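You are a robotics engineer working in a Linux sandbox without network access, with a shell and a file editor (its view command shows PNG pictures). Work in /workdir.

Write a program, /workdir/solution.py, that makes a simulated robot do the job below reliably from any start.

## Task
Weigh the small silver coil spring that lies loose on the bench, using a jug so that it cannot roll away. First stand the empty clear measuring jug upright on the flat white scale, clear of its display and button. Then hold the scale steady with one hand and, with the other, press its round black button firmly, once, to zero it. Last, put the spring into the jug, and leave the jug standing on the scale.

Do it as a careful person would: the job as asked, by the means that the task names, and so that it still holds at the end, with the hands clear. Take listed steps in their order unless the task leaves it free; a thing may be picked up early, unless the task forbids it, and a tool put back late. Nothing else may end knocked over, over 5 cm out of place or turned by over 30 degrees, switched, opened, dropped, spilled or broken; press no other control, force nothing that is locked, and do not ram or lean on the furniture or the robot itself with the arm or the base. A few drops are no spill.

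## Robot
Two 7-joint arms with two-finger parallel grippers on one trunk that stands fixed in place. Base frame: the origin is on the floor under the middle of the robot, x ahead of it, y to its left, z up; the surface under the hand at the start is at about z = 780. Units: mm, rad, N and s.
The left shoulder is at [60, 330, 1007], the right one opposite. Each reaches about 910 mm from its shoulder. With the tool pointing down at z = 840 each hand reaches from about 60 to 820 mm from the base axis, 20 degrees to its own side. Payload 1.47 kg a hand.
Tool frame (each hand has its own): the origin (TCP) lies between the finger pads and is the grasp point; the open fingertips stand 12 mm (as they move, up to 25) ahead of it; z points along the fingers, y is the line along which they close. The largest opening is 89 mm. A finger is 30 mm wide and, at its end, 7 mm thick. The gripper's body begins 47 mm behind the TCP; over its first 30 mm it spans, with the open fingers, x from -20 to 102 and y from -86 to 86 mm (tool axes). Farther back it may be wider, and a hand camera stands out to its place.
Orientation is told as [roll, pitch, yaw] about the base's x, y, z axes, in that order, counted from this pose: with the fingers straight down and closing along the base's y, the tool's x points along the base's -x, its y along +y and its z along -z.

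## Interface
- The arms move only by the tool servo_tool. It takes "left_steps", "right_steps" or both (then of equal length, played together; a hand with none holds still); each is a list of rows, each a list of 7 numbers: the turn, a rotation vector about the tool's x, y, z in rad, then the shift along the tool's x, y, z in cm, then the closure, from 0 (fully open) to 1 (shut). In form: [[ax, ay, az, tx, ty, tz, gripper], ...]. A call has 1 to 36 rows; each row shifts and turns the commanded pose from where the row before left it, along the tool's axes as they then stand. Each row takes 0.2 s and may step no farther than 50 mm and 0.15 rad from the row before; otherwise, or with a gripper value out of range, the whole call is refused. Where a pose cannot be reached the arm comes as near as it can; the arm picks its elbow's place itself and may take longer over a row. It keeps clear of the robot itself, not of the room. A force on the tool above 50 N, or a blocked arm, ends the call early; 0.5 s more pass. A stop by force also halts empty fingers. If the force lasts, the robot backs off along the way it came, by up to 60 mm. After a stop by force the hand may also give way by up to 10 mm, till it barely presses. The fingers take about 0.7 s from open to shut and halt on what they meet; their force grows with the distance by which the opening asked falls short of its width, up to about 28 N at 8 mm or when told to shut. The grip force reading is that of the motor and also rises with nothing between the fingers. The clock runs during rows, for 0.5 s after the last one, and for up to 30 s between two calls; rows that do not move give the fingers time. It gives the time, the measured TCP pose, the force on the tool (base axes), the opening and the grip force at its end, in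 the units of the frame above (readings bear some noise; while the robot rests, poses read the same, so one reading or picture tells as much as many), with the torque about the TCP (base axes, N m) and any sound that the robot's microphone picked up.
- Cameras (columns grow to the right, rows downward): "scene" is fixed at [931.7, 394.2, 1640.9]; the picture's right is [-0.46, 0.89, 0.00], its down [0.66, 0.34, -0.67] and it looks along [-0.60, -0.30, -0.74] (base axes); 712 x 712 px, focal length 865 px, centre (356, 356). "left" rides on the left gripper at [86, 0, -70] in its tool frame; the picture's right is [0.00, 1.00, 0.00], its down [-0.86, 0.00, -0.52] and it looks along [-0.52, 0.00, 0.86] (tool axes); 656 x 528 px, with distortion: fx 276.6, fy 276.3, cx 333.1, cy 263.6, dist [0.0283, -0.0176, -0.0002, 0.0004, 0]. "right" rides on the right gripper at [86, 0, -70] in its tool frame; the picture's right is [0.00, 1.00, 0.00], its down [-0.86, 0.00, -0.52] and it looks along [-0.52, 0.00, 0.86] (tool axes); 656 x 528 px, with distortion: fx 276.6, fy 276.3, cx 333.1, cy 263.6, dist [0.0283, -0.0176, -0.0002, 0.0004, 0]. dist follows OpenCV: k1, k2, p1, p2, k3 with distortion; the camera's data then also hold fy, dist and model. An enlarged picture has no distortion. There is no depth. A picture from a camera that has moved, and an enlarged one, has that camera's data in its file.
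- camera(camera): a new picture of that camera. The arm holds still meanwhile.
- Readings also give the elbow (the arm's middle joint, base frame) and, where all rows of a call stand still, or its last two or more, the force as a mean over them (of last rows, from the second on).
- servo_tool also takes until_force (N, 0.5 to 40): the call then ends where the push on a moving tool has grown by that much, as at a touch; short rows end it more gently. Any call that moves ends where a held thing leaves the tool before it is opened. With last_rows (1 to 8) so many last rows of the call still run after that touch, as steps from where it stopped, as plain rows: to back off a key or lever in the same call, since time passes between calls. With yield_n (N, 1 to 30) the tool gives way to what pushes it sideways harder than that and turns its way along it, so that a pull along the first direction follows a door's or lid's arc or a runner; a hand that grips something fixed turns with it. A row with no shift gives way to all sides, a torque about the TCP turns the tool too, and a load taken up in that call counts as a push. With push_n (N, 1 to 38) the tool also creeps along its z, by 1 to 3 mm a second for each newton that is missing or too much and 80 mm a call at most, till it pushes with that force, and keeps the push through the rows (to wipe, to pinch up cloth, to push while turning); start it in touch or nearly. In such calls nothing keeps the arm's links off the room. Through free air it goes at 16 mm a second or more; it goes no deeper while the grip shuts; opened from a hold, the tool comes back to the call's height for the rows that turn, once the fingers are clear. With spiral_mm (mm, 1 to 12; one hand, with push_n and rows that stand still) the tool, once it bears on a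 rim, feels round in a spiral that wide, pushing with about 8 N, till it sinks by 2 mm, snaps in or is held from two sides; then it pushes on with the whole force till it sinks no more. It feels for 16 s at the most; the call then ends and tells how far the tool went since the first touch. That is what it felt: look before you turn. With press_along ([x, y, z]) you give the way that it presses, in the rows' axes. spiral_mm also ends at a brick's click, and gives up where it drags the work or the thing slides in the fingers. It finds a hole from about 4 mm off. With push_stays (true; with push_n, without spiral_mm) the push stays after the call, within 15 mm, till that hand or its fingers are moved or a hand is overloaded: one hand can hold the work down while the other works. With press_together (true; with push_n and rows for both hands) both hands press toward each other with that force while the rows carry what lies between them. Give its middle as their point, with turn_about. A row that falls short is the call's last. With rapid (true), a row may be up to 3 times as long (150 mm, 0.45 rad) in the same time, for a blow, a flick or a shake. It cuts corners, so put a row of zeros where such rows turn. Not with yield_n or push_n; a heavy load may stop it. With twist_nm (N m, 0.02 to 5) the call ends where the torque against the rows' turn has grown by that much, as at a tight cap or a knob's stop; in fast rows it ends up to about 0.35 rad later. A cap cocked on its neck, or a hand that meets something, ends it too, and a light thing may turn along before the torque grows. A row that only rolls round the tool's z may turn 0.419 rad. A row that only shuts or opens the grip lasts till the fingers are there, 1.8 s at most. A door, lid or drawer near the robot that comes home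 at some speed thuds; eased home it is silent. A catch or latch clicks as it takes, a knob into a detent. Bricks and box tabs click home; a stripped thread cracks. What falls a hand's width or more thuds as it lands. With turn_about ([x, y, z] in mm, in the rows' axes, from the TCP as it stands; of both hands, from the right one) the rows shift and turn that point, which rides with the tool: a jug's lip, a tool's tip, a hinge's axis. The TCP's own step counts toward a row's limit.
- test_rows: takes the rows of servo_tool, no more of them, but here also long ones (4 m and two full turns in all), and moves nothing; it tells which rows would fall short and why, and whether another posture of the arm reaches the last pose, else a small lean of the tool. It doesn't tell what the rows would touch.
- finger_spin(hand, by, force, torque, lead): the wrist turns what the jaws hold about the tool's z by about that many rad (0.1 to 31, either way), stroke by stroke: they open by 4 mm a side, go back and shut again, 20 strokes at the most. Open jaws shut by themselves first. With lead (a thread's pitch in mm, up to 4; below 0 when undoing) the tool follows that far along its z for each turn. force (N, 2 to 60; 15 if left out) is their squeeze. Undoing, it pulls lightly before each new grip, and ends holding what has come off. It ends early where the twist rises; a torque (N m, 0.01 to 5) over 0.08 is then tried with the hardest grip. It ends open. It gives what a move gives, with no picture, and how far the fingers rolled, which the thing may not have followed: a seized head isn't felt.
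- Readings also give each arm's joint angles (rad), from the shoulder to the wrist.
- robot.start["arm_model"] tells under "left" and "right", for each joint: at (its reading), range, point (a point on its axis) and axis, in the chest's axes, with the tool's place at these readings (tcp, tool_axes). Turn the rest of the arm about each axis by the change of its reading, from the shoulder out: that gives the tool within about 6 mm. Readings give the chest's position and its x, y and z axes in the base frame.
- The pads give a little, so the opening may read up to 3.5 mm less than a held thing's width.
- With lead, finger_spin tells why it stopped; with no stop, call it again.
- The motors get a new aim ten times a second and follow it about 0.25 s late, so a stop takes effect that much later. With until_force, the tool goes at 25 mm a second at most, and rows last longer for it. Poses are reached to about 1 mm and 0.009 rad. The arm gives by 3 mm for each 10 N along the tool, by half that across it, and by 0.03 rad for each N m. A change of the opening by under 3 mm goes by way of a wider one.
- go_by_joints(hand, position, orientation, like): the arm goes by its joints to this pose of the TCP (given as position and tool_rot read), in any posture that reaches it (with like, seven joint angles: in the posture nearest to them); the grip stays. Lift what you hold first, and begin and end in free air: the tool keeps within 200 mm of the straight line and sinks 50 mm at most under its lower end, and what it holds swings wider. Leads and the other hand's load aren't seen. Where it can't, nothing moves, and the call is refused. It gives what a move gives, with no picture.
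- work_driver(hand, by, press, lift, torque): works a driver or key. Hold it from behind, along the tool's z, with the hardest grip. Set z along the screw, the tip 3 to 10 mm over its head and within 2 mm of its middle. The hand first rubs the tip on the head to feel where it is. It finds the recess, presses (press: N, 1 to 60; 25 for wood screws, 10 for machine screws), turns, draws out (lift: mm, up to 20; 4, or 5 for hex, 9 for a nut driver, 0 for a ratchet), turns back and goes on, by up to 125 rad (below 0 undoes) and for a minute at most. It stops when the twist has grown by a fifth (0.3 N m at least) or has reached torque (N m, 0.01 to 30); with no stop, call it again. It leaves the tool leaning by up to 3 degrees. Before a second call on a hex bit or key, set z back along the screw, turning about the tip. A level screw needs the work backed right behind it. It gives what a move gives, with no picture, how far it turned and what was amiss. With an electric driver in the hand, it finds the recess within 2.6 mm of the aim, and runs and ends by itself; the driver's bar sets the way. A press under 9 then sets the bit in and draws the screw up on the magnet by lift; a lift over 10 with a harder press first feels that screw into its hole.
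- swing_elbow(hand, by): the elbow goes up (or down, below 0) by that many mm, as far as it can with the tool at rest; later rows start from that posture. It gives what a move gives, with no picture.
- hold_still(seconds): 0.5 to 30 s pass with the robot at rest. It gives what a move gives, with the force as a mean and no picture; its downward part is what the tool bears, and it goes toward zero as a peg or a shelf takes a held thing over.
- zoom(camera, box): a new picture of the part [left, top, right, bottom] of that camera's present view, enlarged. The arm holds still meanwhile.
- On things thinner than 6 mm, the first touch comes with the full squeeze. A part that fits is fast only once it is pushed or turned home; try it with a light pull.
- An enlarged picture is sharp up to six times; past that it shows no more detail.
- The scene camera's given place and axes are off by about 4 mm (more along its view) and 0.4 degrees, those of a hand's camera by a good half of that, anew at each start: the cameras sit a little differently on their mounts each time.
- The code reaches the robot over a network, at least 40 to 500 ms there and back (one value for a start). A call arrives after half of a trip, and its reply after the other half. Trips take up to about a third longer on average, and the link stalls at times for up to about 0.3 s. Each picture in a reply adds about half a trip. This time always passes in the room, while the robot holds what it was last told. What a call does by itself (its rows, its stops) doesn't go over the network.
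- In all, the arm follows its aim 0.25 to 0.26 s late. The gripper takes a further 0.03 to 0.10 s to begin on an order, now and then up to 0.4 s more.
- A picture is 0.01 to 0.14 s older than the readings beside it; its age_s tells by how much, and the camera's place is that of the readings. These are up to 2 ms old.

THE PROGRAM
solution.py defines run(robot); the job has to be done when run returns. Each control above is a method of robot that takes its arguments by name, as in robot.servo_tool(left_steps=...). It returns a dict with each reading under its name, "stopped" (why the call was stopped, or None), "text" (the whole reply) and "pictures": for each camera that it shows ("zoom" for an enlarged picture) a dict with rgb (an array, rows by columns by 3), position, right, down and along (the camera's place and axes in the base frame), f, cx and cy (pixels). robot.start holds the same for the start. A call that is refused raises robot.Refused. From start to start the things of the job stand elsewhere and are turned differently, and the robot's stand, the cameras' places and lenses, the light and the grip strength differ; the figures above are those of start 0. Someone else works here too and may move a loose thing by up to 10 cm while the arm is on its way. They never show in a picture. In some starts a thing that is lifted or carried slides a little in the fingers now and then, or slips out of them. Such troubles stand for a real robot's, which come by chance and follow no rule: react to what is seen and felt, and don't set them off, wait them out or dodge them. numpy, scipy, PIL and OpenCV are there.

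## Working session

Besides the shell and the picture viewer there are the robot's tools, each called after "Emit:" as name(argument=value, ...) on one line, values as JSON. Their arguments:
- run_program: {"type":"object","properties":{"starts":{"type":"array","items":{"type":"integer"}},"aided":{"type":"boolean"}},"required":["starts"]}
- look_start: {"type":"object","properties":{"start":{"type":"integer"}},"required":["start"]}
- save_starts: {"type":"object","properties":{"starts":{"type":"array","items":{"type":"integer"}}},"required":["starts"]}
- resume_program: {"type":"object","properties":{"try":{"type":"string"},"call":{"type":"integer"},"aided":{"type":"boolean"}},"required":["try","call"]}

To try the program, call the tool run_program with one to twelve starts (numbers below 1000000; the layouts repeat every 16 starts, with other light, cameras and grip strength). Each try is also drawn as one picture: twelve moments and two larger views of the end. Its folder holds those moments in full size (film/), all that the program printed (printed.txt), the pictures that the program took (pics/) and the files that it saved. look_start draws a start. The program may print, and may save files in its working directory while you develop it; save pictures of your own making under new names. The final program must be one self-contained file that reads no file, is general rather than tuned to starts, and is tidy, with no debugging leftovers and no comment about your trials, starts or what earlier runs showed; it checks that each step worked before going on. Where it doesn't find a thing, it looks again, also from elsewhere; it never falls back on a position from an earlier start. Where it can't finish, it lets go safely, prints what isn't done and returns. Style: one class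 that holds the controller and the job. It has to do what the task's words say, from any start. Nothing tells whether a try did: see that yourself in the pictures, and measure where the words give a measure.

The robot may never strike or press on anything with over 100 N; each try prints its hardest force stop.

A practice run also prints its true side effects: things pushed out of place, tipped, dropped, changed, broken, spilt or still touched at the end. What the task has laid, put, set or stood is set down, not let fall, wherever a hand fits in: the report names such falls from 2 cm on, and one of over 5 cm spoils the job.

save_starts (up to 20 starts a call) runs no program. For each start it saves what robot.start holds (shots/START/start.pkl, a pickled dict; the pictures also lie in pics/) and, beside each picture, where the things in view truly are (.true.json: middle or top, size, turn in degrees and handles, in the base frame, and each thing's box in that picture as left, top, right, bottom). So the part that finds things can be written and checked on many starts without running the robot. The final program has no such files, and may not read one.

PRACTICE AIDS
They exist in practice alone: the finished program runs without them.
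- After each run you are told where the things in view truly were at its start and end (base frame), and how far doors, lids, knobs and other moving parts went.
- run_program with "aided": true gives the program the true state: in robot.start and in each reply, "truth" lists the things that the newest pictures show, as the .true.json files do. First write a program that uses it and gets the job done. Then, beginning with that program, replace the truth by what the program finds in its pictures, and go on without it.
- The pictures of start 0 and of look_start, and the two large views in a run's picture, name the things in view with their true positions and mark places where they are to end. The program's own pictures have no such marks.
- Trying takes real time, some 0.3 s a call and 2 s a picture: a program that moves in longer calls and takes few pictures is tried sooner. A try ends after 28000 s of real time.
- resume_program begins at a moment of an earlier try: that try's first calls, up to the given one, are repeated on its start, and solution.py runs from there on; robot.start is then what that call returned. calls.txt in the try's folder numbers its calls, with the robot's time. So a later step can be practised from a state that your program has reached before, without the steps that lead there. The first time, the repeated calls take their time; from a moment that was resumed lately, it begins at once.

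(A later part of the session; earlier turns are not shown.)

View /workdir/m.png

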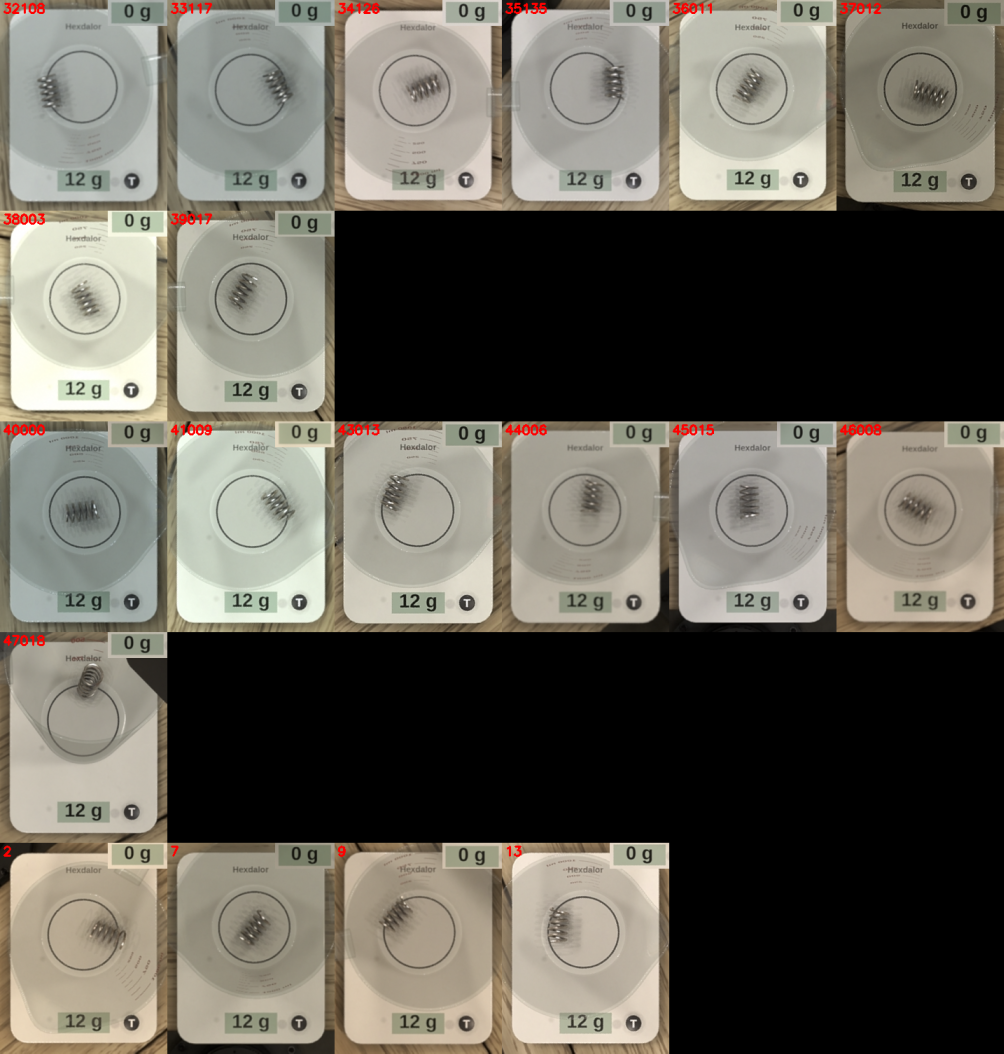

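Emit:
run_program(starts=[50002,51013,52012,53021,54014,55008,56001,57011,58004,59014,60007,61016])

```text
start 50002: the program ran to its end; ended at 184 s after 124 calls; force stops 0; side effects: none; picture: runs/042_start50002/film.png
truly, at the start (base frame, mm): measuring jug middle [600.0, 339.0, 852.0], turned 106.0 degrees; parts scale pan top [505.0, 74.0, 798.0], turned 52.0 degrees; parts scale middle [519.0, 63.0, 789.0], turned 52.0 degrees; parts scale tare button middle [621.0, 53.0, 799.0], slid to -0.0 (shut 0.0, open 2.0); coil spring middle [635.0, -329.0, 791.0], turned 164.0 degrees; thread tape spool middle [550.0, -245.0, 787.0], turned -90.0 degrees
truly, at the end (base frame, mm): measuring jug middle [512.0, 87.0, 870.0], turned 62.0 degrees; parts scale pan top [505.0, 74.0, 798.0], turned 52.0 degrees; parts scale middle [519.0, 63.0, 789.0], turned 52.0 degrees; parts scale tare button middle [621.0, 53.0, 799.0], slid to -0.0 (shut 0.0, open 2.0); coil spring middle [520.0, 43.0, 813.0], turned -155.0 degrees; thread tape spool middle [550.0, -245.0, 787.0], turned -90.0 degrees
truly, parts that move: parts scale tare button slides from 0 (shut) to 2 (open) mm: -0 at the start, -0 to 2 on the way, -0 at the end; inner red case latch turns from 0 (shut) to 110 (open) degrees: 0 at the start, 0 to 0 on the way, 0 at the end; outer red case latch turns from 0 (shut) to 110 (open) degrees: 0 at the start, 0 to 0 on the way, 0 at the end; red case lid turns from 0 (shut) to 100 (open) degrees: -0 at the start, -0 to -0 on the way, -0 at the end; bit case latch turns from 0 (shut) to 100 (open) degrees: -0 at the start, -0 to -0 on the way, -0 at the end; bit case lid turns from 0 (shut) to 100 (open) degrees: -0 at the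 start, -0 to -0 on the way, -0 at the end
place_jug: the jug has slid down in the fingers
Done.

start 51013: the program ran to its end; ended at 151 s after 97 calls; force stops 0; side effects: none; picture: runs/042_start51013/film.png
truly, at the start (base frame, mm): measuring jug middle [601.0, 414.0, 852.0], turned 90.0 degrees; parts scale pan top [581.0, 168.0, 798.0], turned -128.0 degrees; parts scale middle [567.0, 179.0, 789.0], turned -128.0 degrees; parts scale tare button middle [465.0, 189.0, 799.0], slid to -0.0 (shut 0.0, open 2.0); coil spring middle [368.0, 154.0, 791.0], turned -26.0 degrees
truly, at the end (base frame, mm): measuring jug middle [591.0, 179.0, 870.0], turned 52.0 degrees; parts scale pan top [581.0, 168.0, 798.0], turned -128.0 degrees; parts scale middle [567.0, 179.0, 789.0], turned -128.0 degrees; parts scale tare button middle [465.0, 189.0, 799.0], slid to -0.0 (shut 0.0, open 2.0); coil spring middle [569.0, 190.0, 813.0], turned 0.0 degrees
truly, parts that move: parts scale tare button slides from 0 (shut) to 2 (open) mm: -0 at the start, -0 to 2 on the way, -0 at the end; inner red case latch turns from 0 (shut) to 110 (open) degrees: 0 at the start, 0 to 0 on the way, 0 at the end; red case lid turns from 0 (shut) to 100 (open) degrees: -0 at the start, -0 to -0 on the way, -0 at the end; outer red case latch turns from 0 (shut) to 110 (open) degrees: 0 at the start, 0 to 0 on the way, 0 at the end; carton end flap turns from -70 (shut) to 40 (open) degrees: -0.1 at the start, -0.1 to -0.1 on the way, -0.1 at the end
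Done.

start 52012: the program ran to its end; ended at 170 s after 113 calls; force stops 0; side effects: none; picture: runs/042_start52012/film.png
truly, at the start (base frame, mm): measuring jug middle [607.0, 457.0, 852.0], turned -110.0 degrees; parts scale pan top [519.0, 192.0, 798.0], turned 174.0 degrees; parts scale middle [521.0, 210.0, 789.0], turned 174.0 degrees; parts scale tare button middle [476.0, 301.0, 799.0], slid to -0.0 (shut 0.0, open 2.0); coil spring middle [429.0, -43.0, 791.0], turned -125.0 degrees
truly, at the end (base frame, mm): measuring jug middle [507.0, 189.0, 870.0], turned -171.0 degrees; parts scale pan top [519.0, 192.0, 798.0], turned 174.0 degrees; parts scale middle [521.0, 210.0, 789.0], turned 174.0 degrees; parts scale tare button middle [476.0, 301.0, 799.0], slid to -0.0 (shut 0.0, open 2.0); coil spring middle [552.0, 191.0, 813.0], turned -91.0 degrees; thread tape spool middle [550.0, -190.0, 787.0], turned -90.0 degrees
truly, parts that move: parts scale tare button slides from 0 (shut) to 2 (open) mm: -0 at the start, -0 to 2 on the way, -0 at the end; inner red case latch turns from 0 (shut) to 110 (open) degrees: 0 at the start, 0 to 0 on the way, 0 at the end; outer red case latch turns from 0 (shut) to 110 (open) degrees: 0 at the start, 0 to 0 on the way, 0 at the end; red case lid turns from 0 (shut) to 100 (open) degrees: -0 at the start, -0 to -0 on the way, -0 at the end
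place_jug: the jug is no longer where it was
Done.

start 53021: the program ran to its end; ended at 197 s after 99 calls; force stops 0; side effects: none; picture: runs/042_start53021/film.png
truly, at the start (base frame, mm): measuring jug middle [638.0, 337.0, 852.0], turned 23.0 degrees; parts scale pan top [591.0, 65.0, 798.0], turned 158.0 degrees; parts scale middle [598.0, 82.0, 789.0], turned 158.0 degrees; parts scale tare button middle [580.0, 183.0, 799.0], slid to -0.0 (shut 0.0, open 2.0); coil spring middle [422.0, 20.0, 791.0], turned 60.0 degrees
truly, at the end (base frame, mm): measuring jug middle [604.0, 60.0, 870.0], turned -23.0 degrees; parts scale pan top [591.0, 65.0, 798.0], turned 158.0 degrees; parts scale middle [598.0, 82.0, 789.0], turned 158.0 degrees; parts scale tare button middle [580.0, 182.0, 799.0], slid to -0.0 (shut 0.0, open 2.0); coil spring middle [588.0, 74.0, 813.0], turned 93.0 degrees; thread tape spool middle [550.0, -266.0, 787.0], turned -90.0 degrees
truly, parts that move: parts scale tare button slides from 0 (shut) to 2 (open) mm: -0 at the start, -0 to 2 on the way, -0 at the end; inner red case latch turns from 0 (shut) to 110 (open) degrees: 0 at the start, 0 to 0 on the way, 0 at the end; red case lid turns from 0 (shut) to 100 (open) degrees: -0 at the start, -0 to -0 on the way, -0 at the end; outer red case latch turns from 0 (shut) to 110 (open) degrees: 0 at the start, 0 to 0 on the way, 0 at the end; bit case latch turns from 0 (shut) to 100 (open) degrees: -0 at the start, -0 to -0 on the way, -0 at the end
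Done.

start 54014: the program ran to its end; ended at 225 s after 120 calls; force stops 0; side effects: none; picture: runs/042_start54014/film.png
truly, at the start (base frame, mm): measuring jug middle [607.0, 515.0, 852.0], turned 93.0 degrees; parts scale pan top [553.0, -18.0, 798.0], turned 104.0 degrees; parts scale middle [570.0, -14.0, 789.0], turned 104.0 degrees; parts scale tare button middle [640.0, 60.0, 799.0], slid to -0.0 (shut 0.0, open 2.0); coil spring middle [392.0, 25.0, 791.0], turned 129.0 degrees
truly, at the end (base frame, mm): measuring jug middle [548.0, -5.0, 870.0], turned 109.0 degrees; parts scale pan top [553.0, -18.0, 798.0], turned 104.0 degrees; parts scale middle [570.0, -14.0, 789.0], turned 104.0 degrees; parts scale tare button middle [640.0, 60.0, 799.0], slid to -0.0 (shut 0.0, open 2.0); coil spring middle [539.0, -50.0, 813.0], turned 155.0 degrees; thread tape spool middle [500.0, -261.0, 787.0], turned -90.0 degrees
truly, parts that move: parts scale tare button slides from 0 (shut) to 2 (open) mm: -0 at the start, -0 to 2 on the way, -0 at the end; bit case latch turns from 0 (shut) to 100 (open) degrees: -0 at the start, -0 to -0 on the way, -0 at the end; bit case lid turns from 0 (shut) to 100 (open) degrees: -0 at the start, -0 to -0 on the way, -0 at the end; inner red case latch turns from 0 (shut) to 110 (open) degrees: 0 at the start, 0 to 0 on the way, 0 at the end; red case lid turns from 0 (shut) to 100 (open) degrees: -0 at the start, -0 to -0 on the way, -0 at the end; carton end flap turns from -70 (shut) to 40 (open) degrees: -0.1 at the start, -0.1 to -0.1 on the way, -0.1 at the end; carton bottom flap turns from -100 (shut) to 30 (open) degrees: 0.1 at the start, 0.1 to 0.1 on the way, 0.1 at the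 end; carton top flap turns from -60 (shut) to 65 (open) degrees: 0 at the start, 0 to 0 on the way, 0 at the end
place_jug: the jug is no longer where it was
Done.

start 55008: the program ran to its end; ended at 175 s after 95 calls; force stops 0; side effects: none; picture: runs/042_start55008/film.png
truly, at the start (base frame, mm): measuring jug middle [562.0, 341.0, 852.0], turned 57.0 degrees; parts scale pan top [455.0, 0.0, 798.0], turned 174.0 degrees; parts scale middle [457.0, 18.0, 789.0], turned 174.0 degrees; parts scale tare button middle [412.0, 109.0, 799.0], slid to -0.0 (shut 0.0, open 2.0); coil spring middle [475.0, -201.0, 791.0], turned -14.0 degrees
truly, at the end (base frame, mm): measuring jug middle [471.0, -6.0, 870.0], turned -10.0 degrees; parts scale pan top [455.0, 0.0, 798.0], turned 174.0 degrees; parts scale middle [457.0, 18.0, 789.0], turned 174.0 degrees; parts scale tare button middle [412.0, 109.0, 799.0], slid to -0.0 (shut 0.0, open 2.0); coil spring middle [447.0, -30.0, 813.0], turned 1.0 degrees; thread tape spool middle [551.0, -320.0, 787.0], turned -90.0 degrees
truly, parts that move: parts scale tare button slides from 0 (shut) to 2 (open) mm: -0 at the start, -0 to 2 on the way, -0 at the end; inner red case latch turns from 0 (shut) to 110 (open) degrees: 0 at the start, 0 to 0 on the way, 0 at the end; red case lid turns from 0 (shut) to 100 (open) degrees: -0 at the start, -0 to -0 on the way, -0 at the end; outer red case latch turns from 0 (shut) to 110 (open) degrees: 0 at the start, 0 to 0 on the way, 0 at the end; carton end flap turns from -70 (shut) to 40 (open) degrees: -0.1 at the start, -0.1 to -0.1 on the way, -0.1 at the end; bit case latch turns from 0 (shut) to 100 (open) degrees: -0 at the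 start, -0 to -0 on the way, -0 at the end; bit case lid turns from 0 (shut) to 100 (open) degrees: -0 at the start, -0 to -0 on the way, -0 at the end
Done.

start 56001: the program ran to its end; ended at 180 s after 103 calls; force stops 0; side effects: none; picture: runs/042_start56001/film.png
truly, at the start (base frame, mm): measuring jug middle [432.0, 341.0, 852.0], turned 17.0 degrees; parts scale pan top [506.0, 68.0, 798.0], turned -161.0 degrees; parts scale middle [500.0, 85.0, 789.0], turned -161.0 degrees; parts scale tare button middle [420.0, 149.0, 799.0], slid to -0.0 (shut 0.0, open 2.0); coil spring middle [595.0, -290.0, 791.0], turned -144.0 degrees
truly, at the end (base frame, mm): measuring jug middle [522.0, 70.0, 870.0], turned 3.0 degrees; parts scale pan top [506.0, 68.0, 798.0], turned -161.0 degrees; parts scale middle [500.0, 85.0, 789.0], turned -161.0 degrees; parts scale tare button middle [420.0, 149.0, 799.0], slid to -0.0 (shut 0.0, open 2.0); coil spring middle [509.0, 60.0, 813.0], turned -92.0 degrees; thread tape spool middle [500.0, -225.0, 787.0], turned -90.0 degrees
truly, parts that move: parts scale tare button slides from 0 (shut) to 2 (open) mm: -0 at the start, -0 to 2 on the way, -0 at the end; bit case latch turns from 0 (shut) to 100 (open) degrees: -0 at the start, -0 to -0 on the way, -0 at the end; bit case lid turns from 0 (shut) to 100 (open) degrees: -0 at the start, -0 to -0 on the way, -0 at the end; inner red case latch turns from 0 (shut) to 110 (open) degrees: 0 at the start, 0 to 0 on the way, 0 at the end; red case lid turns from 0 (shut) to 100 (open) degrees: -0 at the start, -0 to -0 on the way, -0 at the end; carton end flap turns from -70 (shut) to 40 (open) degrees: -0.1 at the start, -0.1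 to -0.1 on the way, -0.1 at the end; carton top flap turns from -60 (shut) to 65 (open) degrees: 0 at the start, 0 to 0 on the way, 0 at the end; outer red case latch turns from 0 (shut) to 110 (open) degrees: 0 at the start, 0 to 0 on the way, 0 at the end
Done.

start 57011: the program ran to its end; ended at 147 s after 100 calls; force stops 0; side effects: none; picture: runs/042_start57011/film.png
truly, at the start (base frame, mm): measuring jug middle [489.0, 197.0, 852.0], turned -136.0 degrees; parts scale pan top [548.0, -171.0, 798.0], turned -82.0 degrees; parts scale middle [530.0, -173.0, 789.0], turned -82.0 degrees; parts scale tare button middle [453.0, -240.0, 799.0], slid to -0.0 (shut 0.0, open 2.0); coil spring middle [487.0, -402.0, 791.0], turned -165.0 degrees
truly, at the end (base frame, mm): measuring jug middle [548.0, -156.0, 870.0], turned 97.0 degrees; parts scale pan top [548.0, -171.0, 798.0], turned -82.0 degrees; parts scale middle [530.0, -173.0, 789.0], turned -82.0 degrees; parts scale tare button middle [453.0, -240.0, 799.0], slid to -0.0 (shut 0.0, open 2.0); coil spring middle [543.0, -141.0, 813.0], turned -153.0 degrees; thread tape spool middle [500.0, -493.0, 787.0], turned -90.0 degrees
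truly, parts that move: parts scale tare button slides from 0 (shut) to 2 (open) mm: -0 at the start, -0 to 2 on the way, -0 at the end; inner red case latch turns from 0 (shut) to 110 (open) degrees: 0 at the start, 0 to 0 on the way, 0 at the end; red case lid turns from 0 (shut) to 100 (open) degrees: -0 at the start, -0 to -0 on the way, -0 at the end; carton end flap turns from -70 (shut) to 40 (open) degrees: -0.1 at the start, -0.1 to -0.1 on the way, -0.1 at the end; carton top flap turns from -60 (shut) to 65 (open) degrees: 0 at the start, 0 to 0 on the way, 0 at the end; outer red case latch turns from 0 (shut) to 110 (open) degrees: 0 at the start, 0 to 0 on the way, 0 at the end; bit case latch turns from 0 (shut) to 100 (open) degrees: -0 at the start, -0 to -0 on the way, -0 at the end; bit case lid turns from 0 (shut) to 100 (open) degrees: -0 at the start, -0 to -0 on the way, -0 at the end
Done.

start 58004: the program ran to its end; ended at 147 s after 91 calls; force stops 0; side effects: none; picture: runs/042_start58004/film.png
truly, at the start (base frame, mm): measuring jug middle [532.0, 490.0, 852.0], turned 17.0 degrees; parts scale pan top [492.0, 116.0, 798.0], turned -80.0 degrees; parts scale middle [474.0, 113.0, 789.0], turned -80.0 degrees; parts scale tare button middle [399.0, 44.0, 799.0], slid to -0.0 (shut 0.0, open 2.0); coil spring middle [420.0, -59.0, 791.0], turned -129.0 degrees; thread tape spool middle [500.0, -228.0, 787.0], turned -90.0 degrees
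truly, at the end (base frame, mm): measuring jug middle [506.0, 109.0, 870.0], turned -25.0 degrees; parts scale pan top [492.0, 116.0, 798.0], turned -80.0 degrees; parts scale middle [474.0, 113.0, 789.0], turned -80.0 degrees; parts scale tare button middle [399.0, 44.0, 799.0], slid to -0.0 (shut 0.0, open 2.0); coil spring middle [510.0, 118.0, 813.0], turned -94.0 degrees; thread tape spool middle [500.0, -228.0, 787.0], turned -90.0 degrees
truly, parts that move: parts scale tare button slides from 0 (shut) to 2 (open) mm: -0 at the start, -0 to 2 on the way, -0 at the end; inner red case latch turns from 0 (shut) to 110 (open) degrees: 0 at the start, 0 to 0 on the way, 0 at the end; outer red case latch turns from 0 (shut) to 110 (open) degrees: 0 at the start, 0 to 0 on the way, 0 at the end; red case lid turns from 0 (shut) to 100 (open) degrees: -0 at the start, -0 to -0 on the way, -0 at the end; carton end flap turns from -70 (shut) to 40 (open) degrees: -0.1 at the start, -0.1 to -0.1 on the way, -0.1 at the end; carton bottom flap turns from -100 (shut) to 30 (open) degrees: 0.1 at the start, 0.1 to 0.1 on the way, 0.1 at the end
Done.

start 59014: the program ran to its end; ended at 172 s after 96 calls; force stops 0; side effects: none; picture: runs/042_start59014/film.png
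truly, at the start (base frame, mm): measuring jug middle [538.0, 629.0, 852.0], turned -136.0 degrees; parts scale pan top [467.0, 185.0, 798.0], turned -133.0 degrees; parts scale middle [454.0, 197.0, 789.0], turned -133.0 degrees; parts scale tare button middle [354.0, 215.0, 799.0], slid to -0.0 (shut 0.0, open 2.0); coil spring middle [493.0, -188.0, 791.0], turned -78.0 degrees; thread tape spool middle [500.0, -78.0, 787.0], turned -90.0 degrees
truly, at the end (base frame, mm): measuring jug middle [459.0, 177.0, 870.0], turned -129.0 degrees; parts scale pan top [467.0, 185.0, 798.0], turned -133.0 degrees; parts scale middle [454.0, 197.0, 789.0], turned -133.0 degrees; parts scale tare button middle [354.0, 215.0, 799.0], slid to -0.0 (shut 0.0, open 2.0); coil spring middle [477.0, 168.0, 813.0], turned -60.0 degrees
truly, parts that move: parts scale tare button slides from 0 (shut) to 2 (open) mm: -0 at the start, -0 to 2 on the way, -0 at the end; outer red case latch turns from 0 (shut) to 110 (open) degrees: 0 at the start, 0 to 0 on the way, 0 at the end; inner red case latch turns from 0 (shut) to 110 (open) degrees: 0 at the start, 0 to 0 on the way, 0 at the end; red case lid turns from 0 (shut) to 100 (open) degrees: -0 at the start, -0 to -0 on the way, -0 at the end; bit case latch turns from 0 (shut) to 100 (open) degrees: -0 at the start, -0 to -0 on the way, -0 at the end; bit case lid turns from 0 (shut) to 100 (open) degrees: -0 at the start, -0 to -0 on the way, -0 at the end
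Done.

start 60007: the program ran to its end; ended at 156 s after 103 calls; force stops 0; side effects: none; picture: runs/042_start60007/film.png
truly, at the start (base frame, mm): measuring jug middle [492.0, 349.0, 852.0], turned -36.0 degrees; parts scale pan top [468.0, -50.0, 798.0], turned -90.0 degrees; parts scale middle [450.0, -50.0, 789.0], turned -90.0 degrees; parts scale tare button middle [364.0, -105.0, 799.0], slid to -0.0 (shut 0.0, open 2.0); coil spring middle [570.0, -223.0, 791.0], turned -29.0 degrees; thread tape spool middle [370.0, -370.0, 787.0], turned -90.0 degrees
truly, at the end (base frame, mm): measuring jug middle [481.0, -59.0, 870.0], turned -30.0 degrees; parts scale pan top [468.0, -50.0, 798.0], turned -90.0 degrees; parts scale middle [450.0, -50.0, 789.0], turned -90.0 degrees; parts scale tare button middle [364.0, -105.0, 799.0], slid to -0.0 (shut 0.0, open 2.0); coil spring middle [478.0, -21.0, 813.0], turned 5.0 degrees; thread tape spool middle [370.0, -370.0, 787.0], turned -90.0 degrees
truly, parts that move: parts scale tare button slides from 0 (shut) to 2 (open) mm: -0 at the start, -0 to 2 on the way, -0 at the end; bit case latch turns from 0 (shut) to 100 (open) degrees: -0 at the start, -0 to -0 on the way, -0 at the end; bit case lid turns from 0 (shut) to 100 (open) degrees: -0 at the start, -0 to -0 on the way, -0 at the end; inner red case latch turns from 0 (shut) to 110 (open) degrees: 0 at the start, 0 to 0 on the way, 0 at the end; red case lid turns from 0 (shut) to 100 (open) degrees: -0 at the start, -0 to -0 on the way, -0 at the end; outer red case latch turns from 0 (shut) to 110 (open) degrees: 0 at the start, 0 to 0 on the way, 0 at the end
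Done.

start 61016: the program ran to its end; ended at 139 s after 91 calls; force stops 0; side effects: none; picture: runs/042_start61016/film.png
truly, at the start (base frame, mm): measuring jug middle [592.0, 261.0, 852.0], turned -83.0 degrees; parts scale pan top [509.0, -47.0, 798.0], turned -112.0 degrees; parts scale middle [492.0, -40.0, 789.0], turned -112.0 degrees; parts scale tare button middle [392.0, -58.0, 799.0], slid to -0.0 (shut 0.0, open 2.0); coil spring middle [392.0, -275.0, 791.0], turned 19.0 degrees; thread tape spool middle [461.0, -270.0, 787.0], turned -90.0 degrees
truly, at the end (base frame, mm): measuring jug middle [507.0, -61.0, 870.0], turned -111.0 degrees; parts scale pan top [509.0, -47.0, 798.0], turned -112.0 degrees; parts scale middle [492.0, -40.0, 789.0], turned -112.0 degrees; parts scale tare button middle [392.0, -58.0, 799.0], slid to -0.0 (shut 0.0, open 2.0); coil spring middle [520.0, -49.0, 813.0], turned 35.0 degrees; thread tape spool middle [461.0, -270.0, 787.0], turned -90.0 degrees
truly, parts that move: parts scale tare button slides from 0 (shut) to 2 (open) mm: -0 at the start, -0 to 2 on the way, -0 at the end; inner red case latch turns from 0 (shut) to 110 (open) degrees: 0 at the start, 0 to 0 on the way, 0 at the end; red case lid turns from 0 (shut) to 100 (open) degrees: -0 at the start, -0 to -0 on the way, -0 at the end; bit case latch turns from 0 (shut) to 100 (open) degrees: -0 at the start, -0 to -0 on the way, -0 at the end; bit case lid turns from 0 (shut) to 100 (open) degrees: -0 at the start, -0 to -0 on the way, -0 at the end
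Done.
```

```bash
cd /workdir && python3 -c "print([s%16 for s in (50002, 51013, 52012, 53021, 54014, 55008, 56001, 57011, 58004, 59014, 60007, 61016)])"; python3 fin.py 042
```

```text
[2, 5, 12, 13, 14, 0, 1, 3, 4, 6, 7, 8]
042_start50002 ['##0#', '0#', '###'] hold_still 1
042_start51013 ['##0#', '0#', '###'] hold_still 1
042_start52012 ['##0#', '0#', '###'] hold_still 1
042_start53021 ['##0#', '0#', '###'] hold_still 1
042_start54014 ['##0#', '0#', '###'] hold_still 1
042_start55008 ['##0#', '0#', '###'] hold_still 1
042_start56001 ['##0#', '0#', '###'] hold_still 1
042_start57011 ['##0#', '0#', '###'] hold_still 1
042_start58004 ['##0#', '0#', '###'] hold_still 1
042_start59014 ['##0#', '0#', '###'] hold_still 1
042_start60007 ['##0#', '0#', '###'] hold_still 1
042_start61016 ['##0#', '0#', '###'] hold_still 1
```

View /workdir/m.png

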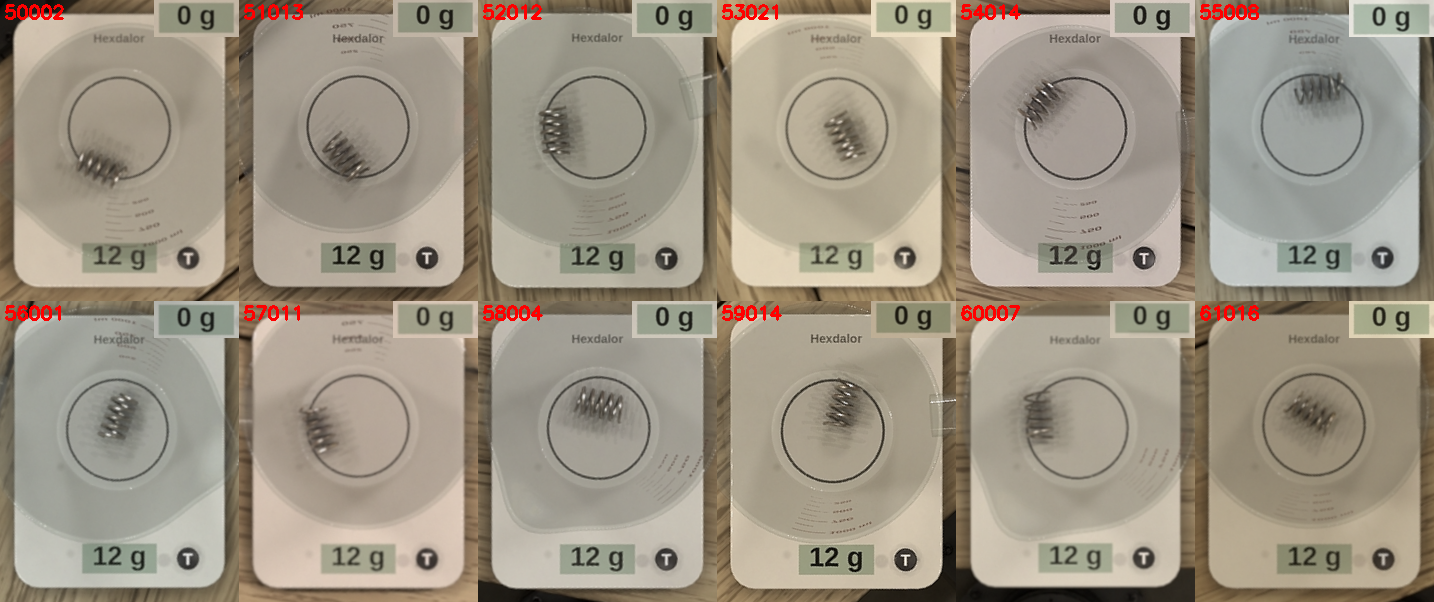

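Emit:
run_program(starts=[62009,63002,64011,65007,66009,67018,68011,69023,70013,71010,72003,73013])

```text
start 62009: the program ran to its end; ended at 172 s after 97 calls; force stops 0; side effects: none; picture: runs/043_start62009/film.png
truly, at the start (base frame, mm): measuring jug middle [551.0, 475.0, 852.0], turned -107.0 degrees; parts scale pan top [616.0, 74.0, 798.0], turned -33.0 degrees; parts scale middle [606.0, 59.0, 789.0], turned -33.0 degrees; parts scale tare button middle [606.0, -43.0, 799.0], slid to -0.0 (shut 0.0, open 2.0); coil spring middle [471.0, -129.0, 791.0], turned -159.0 degrees; thread tape spool middle [500.0, -259.0, 787.0], turned -90.0 degrees
truly, at the end (base frame, mm): measuring jug middle [603.0, 79.0, 870.0], turned 147.0 degrees; parts scale pan top [616.0, 74.0, 798.0], turned -33.0 degrees; parts scale middle [606.0, 59.0, 789.0], turned -33.0 degrees; parts scale tare button middle [606.0, -43.0, 799.0], slid to -0.0 (shut 0.0, open 2.0); coil spring middle [626.0, 86.0, 813.0], turned -123.0 degrees; thread tape spool middle [500.0, -259.0, 787.0], turned -90.0 degrees
truly, parts that move: parts scale tare button slides from 0 (shut) to 2 (open) mm: -0 at the start, -0 to 2 on the way, -0 at the end; inner red case latch turns from 0 (shut) to 110 (open) degrees: 0 at the start, 0 to 0 on the way, 0 at the end; outer red case latch turns from 0 (shut) to 110 (open) degrees: 0 at the start, 0 to 0 on the way, 0 at the end; red case lid turns from 0 (shut) to 100 (open) degrees: -0 at the start, -0 to -0 on the way, -0 at the end; bit case latch turns from 0 (shut) to 100 (open) degrees: -0 at the start, -0 to -0 on the way, -0 at the end; bit case lid turns from 0 (shut) to 100 (open) degrees: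 -0 at the start, -0 to -0 on the way, -0 at the end
Done.

start 63002: the program ran to its end; ended at 165 s after 98 calls; force stops 0; side effects: none; picture: runs/043_start63002/film.png
truly, at the start (base frame, mm): measuring jug middle [490.0, 393.0, 852.0], turned -55.0 degrees; parts scale pan top [468.0, 144.0, 798.0], turned 61.0 degrees; parts scale middle [484.0, 136.0, 789.0], turned 61.0 degrees; parts scale tare button middle [586.0, 143.0, 799.0], slid to -0.0 (shut 0.0, open 2.0); coil spring middle [442.0, -350.0, 791.0], turned 92.0 degrees
truly, at the end (base frame, mm): measuring jug middle [462.0, 130.0, 870.0], turned -113.0 degrees; parts scale pan top [468.0, 144.0, 798.0], turned 61.0 degrees; parts scale middle [484.0, 136.0, 789.0], turned 61.0 degrees; parts scale tare button middle [586.0, 143.0, 799.0], slid to -0.0 (shut 0.0, open 2.0); coil spring middle [463.0, 167.0, 813.0], turned -110.0 degrees; thread tape spool middle [380.0, -370.0, 787.0], turned -90.0 degrees
truly, parts that move: parts scale tare button slides from 0 (shut) to 2 (open) mm: -0 at the start, -0 to 2 on the way, -0 at the end; inner red case latch turns from 0 (shut) to 110 (open) degrees: 0 at the start, 0 to 0 on the way, 0 at the end; outer red case latch turns from 0 (shut) to 110 (open) degrees: 0 at the start, 0 to 0 on the way, 0 at the end; red case lid turns from 0 (shut) to 100 (open) degrees: -0 at the start, -0 to -0 on the way, -0 at the end; bit case latch turns from 0 (shut) to 100 (open) degrees: -0 at the start, -0 to -0 on the way, -0 at the end; bit case lid turns from 0 (shut) to 100 (open) degrees: -0 at the start, -0 to -0 on the way, -0 at the end
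Done.

start 64011: the program ran to its end; ended at 156 s after 98 calls; force stops 0; side effects: none; picture: runs/043_start64011/film.png
truly, at the start (base frame, mm): measuring jug middle [495.0, 372.0, 852.0], turned 50.0 degrees; parts scale pan top [568.0, 16.0, 798.0], turned -117.0 degrees; parts scale middle [552.0, 24.0, 789.0], turned -117.0 degrees; parts scale tare button middle [450.0, 13.0, 799.0], slid to -0.0 (shut 0.0, open 2.0); coil spring middle [602.0, -246.0, 791.0], turned -102.0 degrees
truly, at the end (base frame, mm): measuring jug middle [580.0, 24.0, 870.0], turned 43.0 degrees; parts scale pan top [568.0, 16.0, 798.0], turned -117.0 degrees; parts scale middle [552.0, 24.0, 789.0], turned -117.0 degrees; parts scale tare button middle [450.0, 13.0, 799.0], slid to -0.0 (shut 0.0, open 2.0); coil spring middle [559.0, 38.0, 813.0], turned -62.0 degrees; thread tape spool middle [500.0, -198.0, 787.0], turned -90.0 degrees
truly, parts that move: parts scale tare button slides from 0 (shut) to 2 (open) mm: -0 at the start, -0 to 2 on the way, -0 at the end; bit case latch turns from 0 (shut) to 100 (open) degrees: -0 at the start, -0 to -0 on the way, -0 at the end; bit case lid turns from 0 (shut) to 100 (open) degrees: -0 at the start, -0 to -0 on the way, -0 at the end; inner red case latch turns from 0 (shut) to 110 (open) degrees: 0 at the start, 0 to 0 on the way, 0 at the end; red case lid turns from 0 (shut) to 100 (open) degrees: -0 at the start, -0 to -0 on the way, -0 at the end; outer red case latch turns from 0 (shut) to 110 (open) degrees: 0 at the start, 0 to 0 on the way, 0 at the end
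Done.

start 65007: the program ran to its end; ended at 155 s after 101 calls; force stops 0; side effects: none; picture: runs/043_start65007/film.png
truly, at the start (base frame, mm): measuring jug middle [488.0, 362.0, 852.0], turned -75.0 degrees; parts scale pan top [437.0, -34.0, 798.0], turned 37.0 degrees; parts scale middle [448.0, -48.0, 789.0], turned 37.0 degrees; parts scale tare button middle [544.0, -83.0, 799.0], slid to -0.0 (shut 0.0, open 2.0); coil spring middle [537.0, -398.0, 791.0], turned 68.0 degrees
truly, at the end (base frame, mm): measuring jug middle [425.0, -44.0, 870.0], turned -143.0 degrees; parts scale pan top [437.0, -34.0, 798.0], turned 37.0 degrees; parts scale middle [448.0, -48.0, 789.0], turned 37.0 degrees; parts scale tare button middle [544.0, -83.0, 799.0], slid to -0.0 (shut 0.0, open 2.0); coil spring middle [405.0, -46.0, 813.0], turned 109.0 degrees; thread tape spool middle [423.0, -320.0, 787.0], turned -90.0 degrees
truly, parts that move: parts scale tare button slides from 0 (shut) to 2 (open) mm: -0 at the start, -0 to 2 on the way, -0 at the end; bit case latch turns from 0 (shut) to 100 (open) degrees: -0 at the start, -0 to -0 on the way, -0 at the end; bit case lid turns from 0 (shut) to 100 (open) degrees: -0 at the start, -0 to -0 on the way, -0 at the end; inner red case latch turns from 0 (shut) to 110 (open) degrees: 0 at the start, 0 to 0 on the way, 0 at the end; red case lid turns from 0 (shut) to 100 (open) degrees: -0 at the start, -0 to -0 on the way, -0 at the end; carton end flap turns from -70 (shut) to 40 (open) degrees: -0.1 at the start, -0.1 to -0.1 on the way, -0.1 at the end; carton top flap turns from -60 (shut) to 65 (open) degrees: 0 at the start, 0 to 0 on the way, 0 at the end; outer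 red case latch turns from 0 (shut) to 110 (open) degrees: 0 at the start, 0 to 0 on the way, 0 at the end
Done.

start 66009: the program ran to its end; ended at 151 s after 95 calls; force stops 0; side effects: none; picture: runs/043_start66009/film.png
truly, at the start (base frame, mm): measuring jug middle [551.0, 475.0, 852.0], turned -107.0 degrees; parts scale pan top [616.0, 74.0, 798.0], turned -32.0 degrees; parts scale middle [606.0, 59.0, 789.0], turned -32.0 degrees; parts scale tare button middle [606.0, -43.0, 799.0], slid to -0.0 (shut 0.0, open 2.0); coil spring middle [471.0, -129.0, 791.0], turned -159.0 degrees; thread tape spool middle [500.0, -259.0, 787.0], turned -90.0 degrees
truly, at the end (base frame, mm): measuring jug middle [605.0, 79.0, 870.0], turned 152.0 degrees; parts scale pan top [616.0, 74.0, 798.0], turned -33.0 degrees; parts scale middle [606.0, 59.0, 789.0], turned -33.0 degrees; parts scale tare button middle [606.0, -43.0, 799.0], slid to -0.0 (shut 0.0, open 2.0); coil spring middle [647.0, 57.0, 813.0], turned -115.0 degrees; thread tape spool middle [500.0, -259.0, 787.0], turned -90.0 degrees
truly, parts that move: parts scale tare button slides from 0 (shut) to 2 (open) mm: -0 at the start, -0 to 2 on the way, -0 at the end; inner red case latch turns from 0 (shut) to 110 (open) degrees: 0 at the start, 0 to 0 on the way, 0 at the end; outer red case latch turns from 0 (shut) to 110 (open) degrees: 0 at the start, 0 to 0 on the way, 0 at the end; red case lid turns from 0 (shut) to 100 (open) degrees: -0 at the start, -0 to -0 on the way, -0 at the end; carton end flap turns from -70 (shut) to 40 (open) degrees: -0.1 at the start, -0.1 to -0.1 on the way, -0.1 at the end; carton bottom flap turns from -100 (shut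) to 30 (open) degrees: 0.1 at the start, 0.1 to 0.1 on the way, 0.1 at the end; carton top flap turns from -60 (shut) to 65 (open) degrees: 0 at the start, 0 to 0 on the way, 0 at the end; bit case latch turns from 0 (shut) to 100 (open) degrees: -0 at the start, -0 to -0 on the way, -0 at the end
Done.

start 67018: the program ran to its end; ended at 177 s after 103 calls; force stops 0; side effects: none; picture: runs/043_start67018/film.png
truly, at the start (base frame, mm): measuring jug middle [490.0, 393.0, 852.0], turned -55.0 degrees; parts scale pan top [468.0, 144.0, 798.0], turned 61.0 degrees; parts scale middle [484.0, 136.0, 789.0], turned 61.0 degrees; parts scale tare button middle [586.0, 143.0, 799.0], slid to -0.0 (shut 0.0, open 2.0); coil spring middle [442.0, -350.0, 791.0], turned 92.0 degrees
truly, at the end (base frame, mm): measuring jug middle [460.0, 132.0, 870.0], turned -121.0 degrees; parts scale pan top [468.0, 144.0, 798.0], turned 61.0 degrees; parts scale middle [484.0, 136.0, 789.0], turned 61.0 degrees; parts scale tare button middle [586.0, 143.0, 799.0], slid to -0.0 (shut 0.0, open 2.0); coil spring middle [487.0, 124.0, 813.0], turned 132.0 degrees; thread tape spool middle [380.0, -370.0, 787.0], turned -90.0 degrees
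truly, parts that move: parts scale tare button slides from 0 (shut) to 2 (open) mm: -0 at the start, -0 to 2 on the way, -0 at the end; bit case latch turns from 0 (shut) to 100 (open) degrees: -0 at the start, -0 to -0 on the way, -0 at the end; bit case lid turns from 0 (shut) to 100 (open) degrees: -0 at the start, -0 to -0 on the way, -0 at the end; inner red case latch turns from 0 (shut) to 110 (open) degrees: 0 at the start, 0 to 0 on the way, 0 at the end; red case lid turns from 0 (shut) to 100 (open) degrees: -0 at the start, -0 to -0 on the way, -0 at the end; outer red case latch turns from 0 (shut) to 110 (open) degrees: 0 at the start, 0 to 0 on the way, 0 at the end; carton end flap turns from -70 (shut) to 40 (open) degrees: -0.1 at the start, -0.1 to -0.1 on the way, -0.1 at the end; carton bottom flap turns from -100 (shut) to 30 (open) degrees: 0.1 at the start, 0.1 to 0.1 on the way, 0.1 at the end
Done.

start 68011: the program ran to its end; ended at 204 s after 107 calls; force stops 0; side effects: none; picture: runs/043_start68011/film.png
truly, at the start (base frame, mm): measuring jug middle [495.0, 372.0, 852.0], turned 50.0 degrees; parts scale pan top [568.0, 16.0, 798.0], turned -117.0 degrees; parts scale middle [552.0, 24.0, 789.0], turned -117.0 degrees; parts scale tare button middle [450.0, 13.0, 799.0], slid to -0.0 (shut 0.0, open 2.0); coil spring middle [602.0, -246.0, 791.0], turned -102.0 degrees; thread tape spool middle [500.0, -198.0, 787.0], turned -90.0 degrees
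truly, at the end (base frame, mm): measuring jug middle [577.0, 27.0, 870.0], turned 49.0 degrees; parts scale pan top [568.0, 16.0, 798.0], turned -117.0 degrees; parts scale middle [552.0, 24.0, 789.0], turned -117.0 degrees; parts scale tare button middle [450.0, 13.0, 799.0], slid to -0.0 (shut 0.0, open 2.0); coil spring middle [566.0, -5.0, 813.0], turned -59.0 degrees; thread tape spool middle [500.0, -198.0, 787.0], turned -90.0 degrees
truly, parts that move: parts scale tare button slides from 0 (shut) to 2 (open) mm: -0 at the start, -0 to 2 on the way, -0 at the end; inner red case latch turns from 0 (shut) to 110 (open) degrees: 0 at the start, 0 to 0 on the way, 0 at the end; outer red case latch turns from 0 (shut) to 110 (open) degrees: 0 at the start, 0 to 0 on the way, 0 at the end; red case lid turns from 0 (shut) to 100 (open) degrees: -0 at the start, -0 to -0 on the way, -0 at the end; bit case latch turns from 0 (shut) to 100 (open) degrees: -0 at the start, -0 to -0 on the way, -0 at the end; bit case lid turns from 0 (shut) to 100 (open) degrees: -0 at the start, -0 to -0 on the way, -0 at the end
place_jug: the jug is no longer where it was
Done.

start 69023: the program ran to its end; ended at 147 s after 96 calls; force stops 0; side effects: none; picture: runs/043_start69023/film.png
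truly, at the start (base frame, mm): measuring jug middle [488.0, 362.0, 852.0], turned -75.0 degrees; parts scale pan top [437.0, -34.0, 798.0], turned 37.0 degrees; parts scale middle [448.0, -48.0, 789.0], turned 37.0 degrees; parts scale tare button middle [544.0, -83.0, 799.0], slid to -0.0 (shut 0.0, open 2.0); coil spring middle [537.0, -398.0, 791.0], turned 68.0 degrees; thread tape spool middle [423.0, -320.0, 787.0], turned -90.0 degrees
truly, at the end (base frame, mm): measuring jug middle [426.0, -43.0, 870.0], turned -143.0 degrees; parts scale pan top [437.0, -34.0, 798.0], turned 37.0 degrees; parts scale middle [448.0, -48.0, 789.0], turned 37.0 degrees; parts scale tare button middle [544.0, -83.0, 799.0], slid to -0.0 (shut 0.0, open 2.0); coil spring middle [438.0, -37.0, 813.0], turned 121.0 degrees; thread tape spool middle [423.0, -320.0, 787.0], turned -90.0 degrees
truly, parts that move: parts scale tare button slides from 0 (shut) to 2 (open) mm: -0 at the start, -0 to 2 on the way, -0 at the end; inner red case latch turns from 0 (shut) to 110 (open) degrees: 0 at the start, 0 to 0 on the way, 0 at the end; outer red case latch turns from 0 (shut) to 110 (open) degrees: 0 at the start, 0 to 0 on the way, 0 at the end; bit case latch turns from 0 (shut) to 100 (open) degrees: -0 at the start, -0 to -0 on the way, -0 at the end; bit case lid turns from 0 (shut) to 100 (open) degrees: -0 at the start, -0 to -0 on the way, -0 at the end
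Done.

start 70013: the program ran to its end; ended at 151 s after 99 calls; force stops 0; side effects: none; picture: runs/043_start70013/film.png
truly, at the start (base frame, mm): measuring jug middle [639.0, 336.0, 852.0], turned 23.0 degrees; parts scale pan top [591.0, 65.0, 798.0], turned 157.0 degrees; parts scale middle [598.0, 82.0, 789.0], turned 157.0 degrees; parts scale tare button middle [580.0, 182.0, 799.0], slid to -0.0 (shut 0.0, open 2.0); coil spring middle [422.0, 20.0, 791.0], turned 60.0 degrees
truly, at the end (base frame, mm): measuring jug middle [605.0, 61.0, 870.0], turned -21.0 degrees; parts scale pan top [591.0, 65.0, 798.0], turned 158.0 degrees; parts scale middle [598.0, 82.0, 789.0], turned 158.0 degrees; parts scale tare button middle [580.0, 182.0, 799.0], slid to -0.0 (shut 0.0, open 2.0); coil spring middle [589.0, 71.0, 813.0], turned 90.0 degrees; thread tape spool middle [550.0, -266.0, 787.0], turned -90.0 degrees
truly, parts that move: parts scale tare button slides from 0 (shut) to 2 (open) mm: -0 at the start, -0 to 2 on the way, -0 at the end; inner red case latch turns from 0 (shut) to 110 (open) degrees: 0 at the start, 0 to 0 on the way, 0 at the end; red case lid turns from 0 (shut) to 100 (open) degrees: -0 at the start, -0 to -0 on the way, -0 at the end; outer red case latch turns from 0 (shut) to 110 (open) degrees: 0 at the start, 0 to 0 on the way, 0 at the end; carton end flap turns from -70 (shut) to 40 (open) degrees: -0.1 at the start, -0.1 to -0.1 on the way, -0.1 at the end; carton bottom flap turns from -100 (shut) to 30 (open) degrees: 0.1 at the start, 0.1 to 0.1 on the way, 0.1 at the end; carton top flap turns from -60 (shut) to 65 (open) degrees: 0 at the start, 0 to 0 on the way, 0 at the end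; bit case latch turns from 0 (shut) to 100 (open) degrees: -0 at the start, -0 to -0 on the way, -0 at the end
Done.

start 71010: the program ran to its end; ended at 175 s after 102 calls; force stops 0; side effects: none; picture: runs/043_start71010/film.png
truly, at the start (base frame, mm): measuring jug middle [600.0, 339.0, 852.0], turned 106.0 degrees; parts scale pan top [505.0, 74.0, 798.0], turned 52.0 degrees; parts scale middle [519.0, 63.0, 789.0], turned 52.0 degrees; parts scale tare button middle [621.0, 53.0, 799.0], slid to -0.0 (shut 0.0, open 2.0); coil spring middle [635.0, -329.0, 791.0], turned 164.0 degrees
truly, at the end (base frame, mm): measuring jug middle [511.0, 85.0, 870.0], turned 67.0 degrees; parts scale pan top [505.0, 74.0, 798.0], turned 52.0 degrees; parts scale middle [519.0, 63.0, 789.0], turned 52.0 degrees; parts scale tare button middle [621.0, 53.0, 799.0], slid to -0.0 (shut 0.0, open 2.0); coil spring middle [517.0, 65.0, 813.0], turned 178.0 degrees; thread tape spool middle [550.0, -245.0, 787.0], turned -90.0 degrees
truly, parts that move: parts scale tare button slides from 0 (shut) to 2 (open) mm: -0 at the start, -0 to 2 on the way, -0 at the end; bit case latch turns from 0 (shut) to 100 (open) degrees: -0 at the start, -0 to -0 on the way, -0 at the end; inner red case latch turns from 0 (shut) to 110 (open) degrees: 0 at the start, 0 to 0 on the way, 0 at the end; red case lid turns from 0 (shut) to 100 (open) degrees: -0 at the start, -0 to -0 on the way, -0 at the end; outer red case latch turns from 0 (shut) to 110 (open) degrees: 0 at the start, 0 to 0 on the way, 0 at the end; bit case lid turns from 0 (shut) to 100 (open) degrees: -0 at the start, -0 to -0 on the way, -0 at the end
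Done.

start 72003: the program ran to its end; ended at 177 s after 119 calls; force stops 0; side effects: none; picture: runs/043_start72003/film.png
truly, at the start (base frame, mm): measuring jug middle [489.0, 197.0, 852.0], turned -136.0 degrees; parts scale pan top [548.0, -171.0, 798.0], turned -82.0 degrees; parts scale middle [530.0, -173.0, 789.0], turned -82.0 degrees; parts scale tare button middle [453.0, -240.0, 799.0], slid to -0.0 (shut 0.0, open 2.0); coil spring middle [487.0, -402.0, 791.0], turned -165.0 degrees
truly, at the end (base frame, mm): measuring jug middle [549.0, -186.0, 870.0], turned -83.0 degrees; parts scale pan top [548.0, -171.0, 798.0], turned -82.0 degrees; parts scale middle [530.0, -173.0, 789.0], turned -82.0 degrees; parts scale tare button middle [453.0, -240.0, 799.0], slid to -0.0 (shut 0.0, open 2.0); coil spring middle [567.0, -199.0, 813.0], turned -147.0 degrees; thread tape spool middle [500.0, -493.0, 787.0], turned -90.0 degrees
truly, parts that move: parts scale tare button slides from 0 (shut) to 2 (open) mm: -0 at the start, -0 to 2 on the way, -0 at the end; inner red case latch turns from 0 (shut) to 110 (open) degrees: 0 at the start, 0 to 0 on the way, 0 at the end; red case lid turns from 0 (shut) to 100 (open) degrees: -0 at the start, -0 to -0 on the way, -0 at the end; carton end flap turns from -70 (shut) to 40 (open) degrees: -0.1 at the start, -0.1 to -0.1 on the way, -0.1 at the end; carton top flap turns from -60 (shut) to 65 (open) degrees: 0 at the start, 0 to 0 on the way, 0 at the end; outer red case latch turns from 0 (shut) to 110 (open) degrees: 0 at the start, 0 to 0 on the way, 0 at the end; bit case latch turns from 0 (shut) to 100 (open) degrees: -0 at the start, -0 to -0 on the way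, -0 at the end; bit case lid turns from 0 (shut) to 100 (open) degrees: -0 at the start, -0 to -0 on the way, -0 at the end
place_jug: the jug is no longer where it was
Done.

start 73013: the program ran to its end; ended at 153 s after 98 calls; force stops 0; side effects: none; picture: runs/043_start73013/film.png
truly, at the start (base frame, mm): measuring jug middle [601.0, 414.0, 852.0], turned 90.0 degrees; parts scale pan top [581.0, 168.0, 798.0], turned -128.0 degrees; parts scale middle [567.0, 179.0, 789.0], turned -128.0 degrees; parts scale tare button middle [465.0, 189.0, 799.0], slid to -0.0 (shut 0.0, open 2.0); coil spring middle [368.0, 154.0, 791.0], turned -26.0 degrees; thread tape spool middle [500.0, -97.0, 787.0], turned -90.0 degrees
truly, at the end (base frame, mm): measuring jug middle [591.0, 178.0, 870.0], turned 52.0 degrees; parts scale pan top [581.0, 168.0, 798.0], turned -128.0 degrees; parts scale middle [567.0, 179.0, 789.0], turned -128.0 degrees; parts scale tare button middle [465.0, 189.0, 799.0], slid to -0.0 (shut 0.0, open 2.0); coil spring middle [574.0, 196.0, 813.0], turned 10.0 degrees
truly, parts that move: parts scale tare button slides from 0 (shut) to 2 (open) mm: -0 at the start, -0 to 2 on the way, -0 at the end; inner red case latch turns from 0 (shut) to 110 (open) degrees: 0 at the start, 0 to 0 on the way, 0 at the end; red case lid turns from 0 (shut) to 100 (open) degrees: -0 at the start, -0 to -0 on the way, -0 at the end; outer red case latch turns from 0 (shut) to 110 (open) degrees: 0 at the start, 0 to 0 on the way, 0 at the end; carton end flap turns from -70 (shut) to 40 (open) degrees: -0.1 at the start, -0.1 to -0.1 on the way, -0.1 at the end
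Done.
```

```bash
cd /workdir && cp solution.py good_042.py; python3 -c "print([s%16 for s in (62009, 63002, 64011, 65007, 66009, 67018, 68011, 69023, 70013, 71010, 72003, 73013)])"; python3 fin.py 043
```

```text
[9, 10, 11, 15, 9, 10, 11, 15, 13, 2, 3, 5]
043_start62009 ['##0#', '0#', '###'] hold_still 1
043_start63002 ['##0#', '0#', '###'] hold_still 1
043_start64011 ['##0#', '0#', '###'] hold_still 1
043_start65007 ['##0#', '0#', '###'] hold_still 1
043_start66009 ['##0#', '0#', '###'] hold_still 1
043_start67018 ['##0#', '0#', '###'] hold_still 1
043_start68011 ['##0#', '0#', '###'] hold_still 1
043_start69023 ['##0#', '0#', '###'] hold_still 1
043_start70013 ['##0#', '0#', '###'] hold_still 1
043_start71010 ['##0#', '0#', '###'] hold_still 1
043_start72003 ['##0#', '0#', '###'] hold_still 1
043_start73013 ['##0#', '0#', '###'] hold_still 1
```

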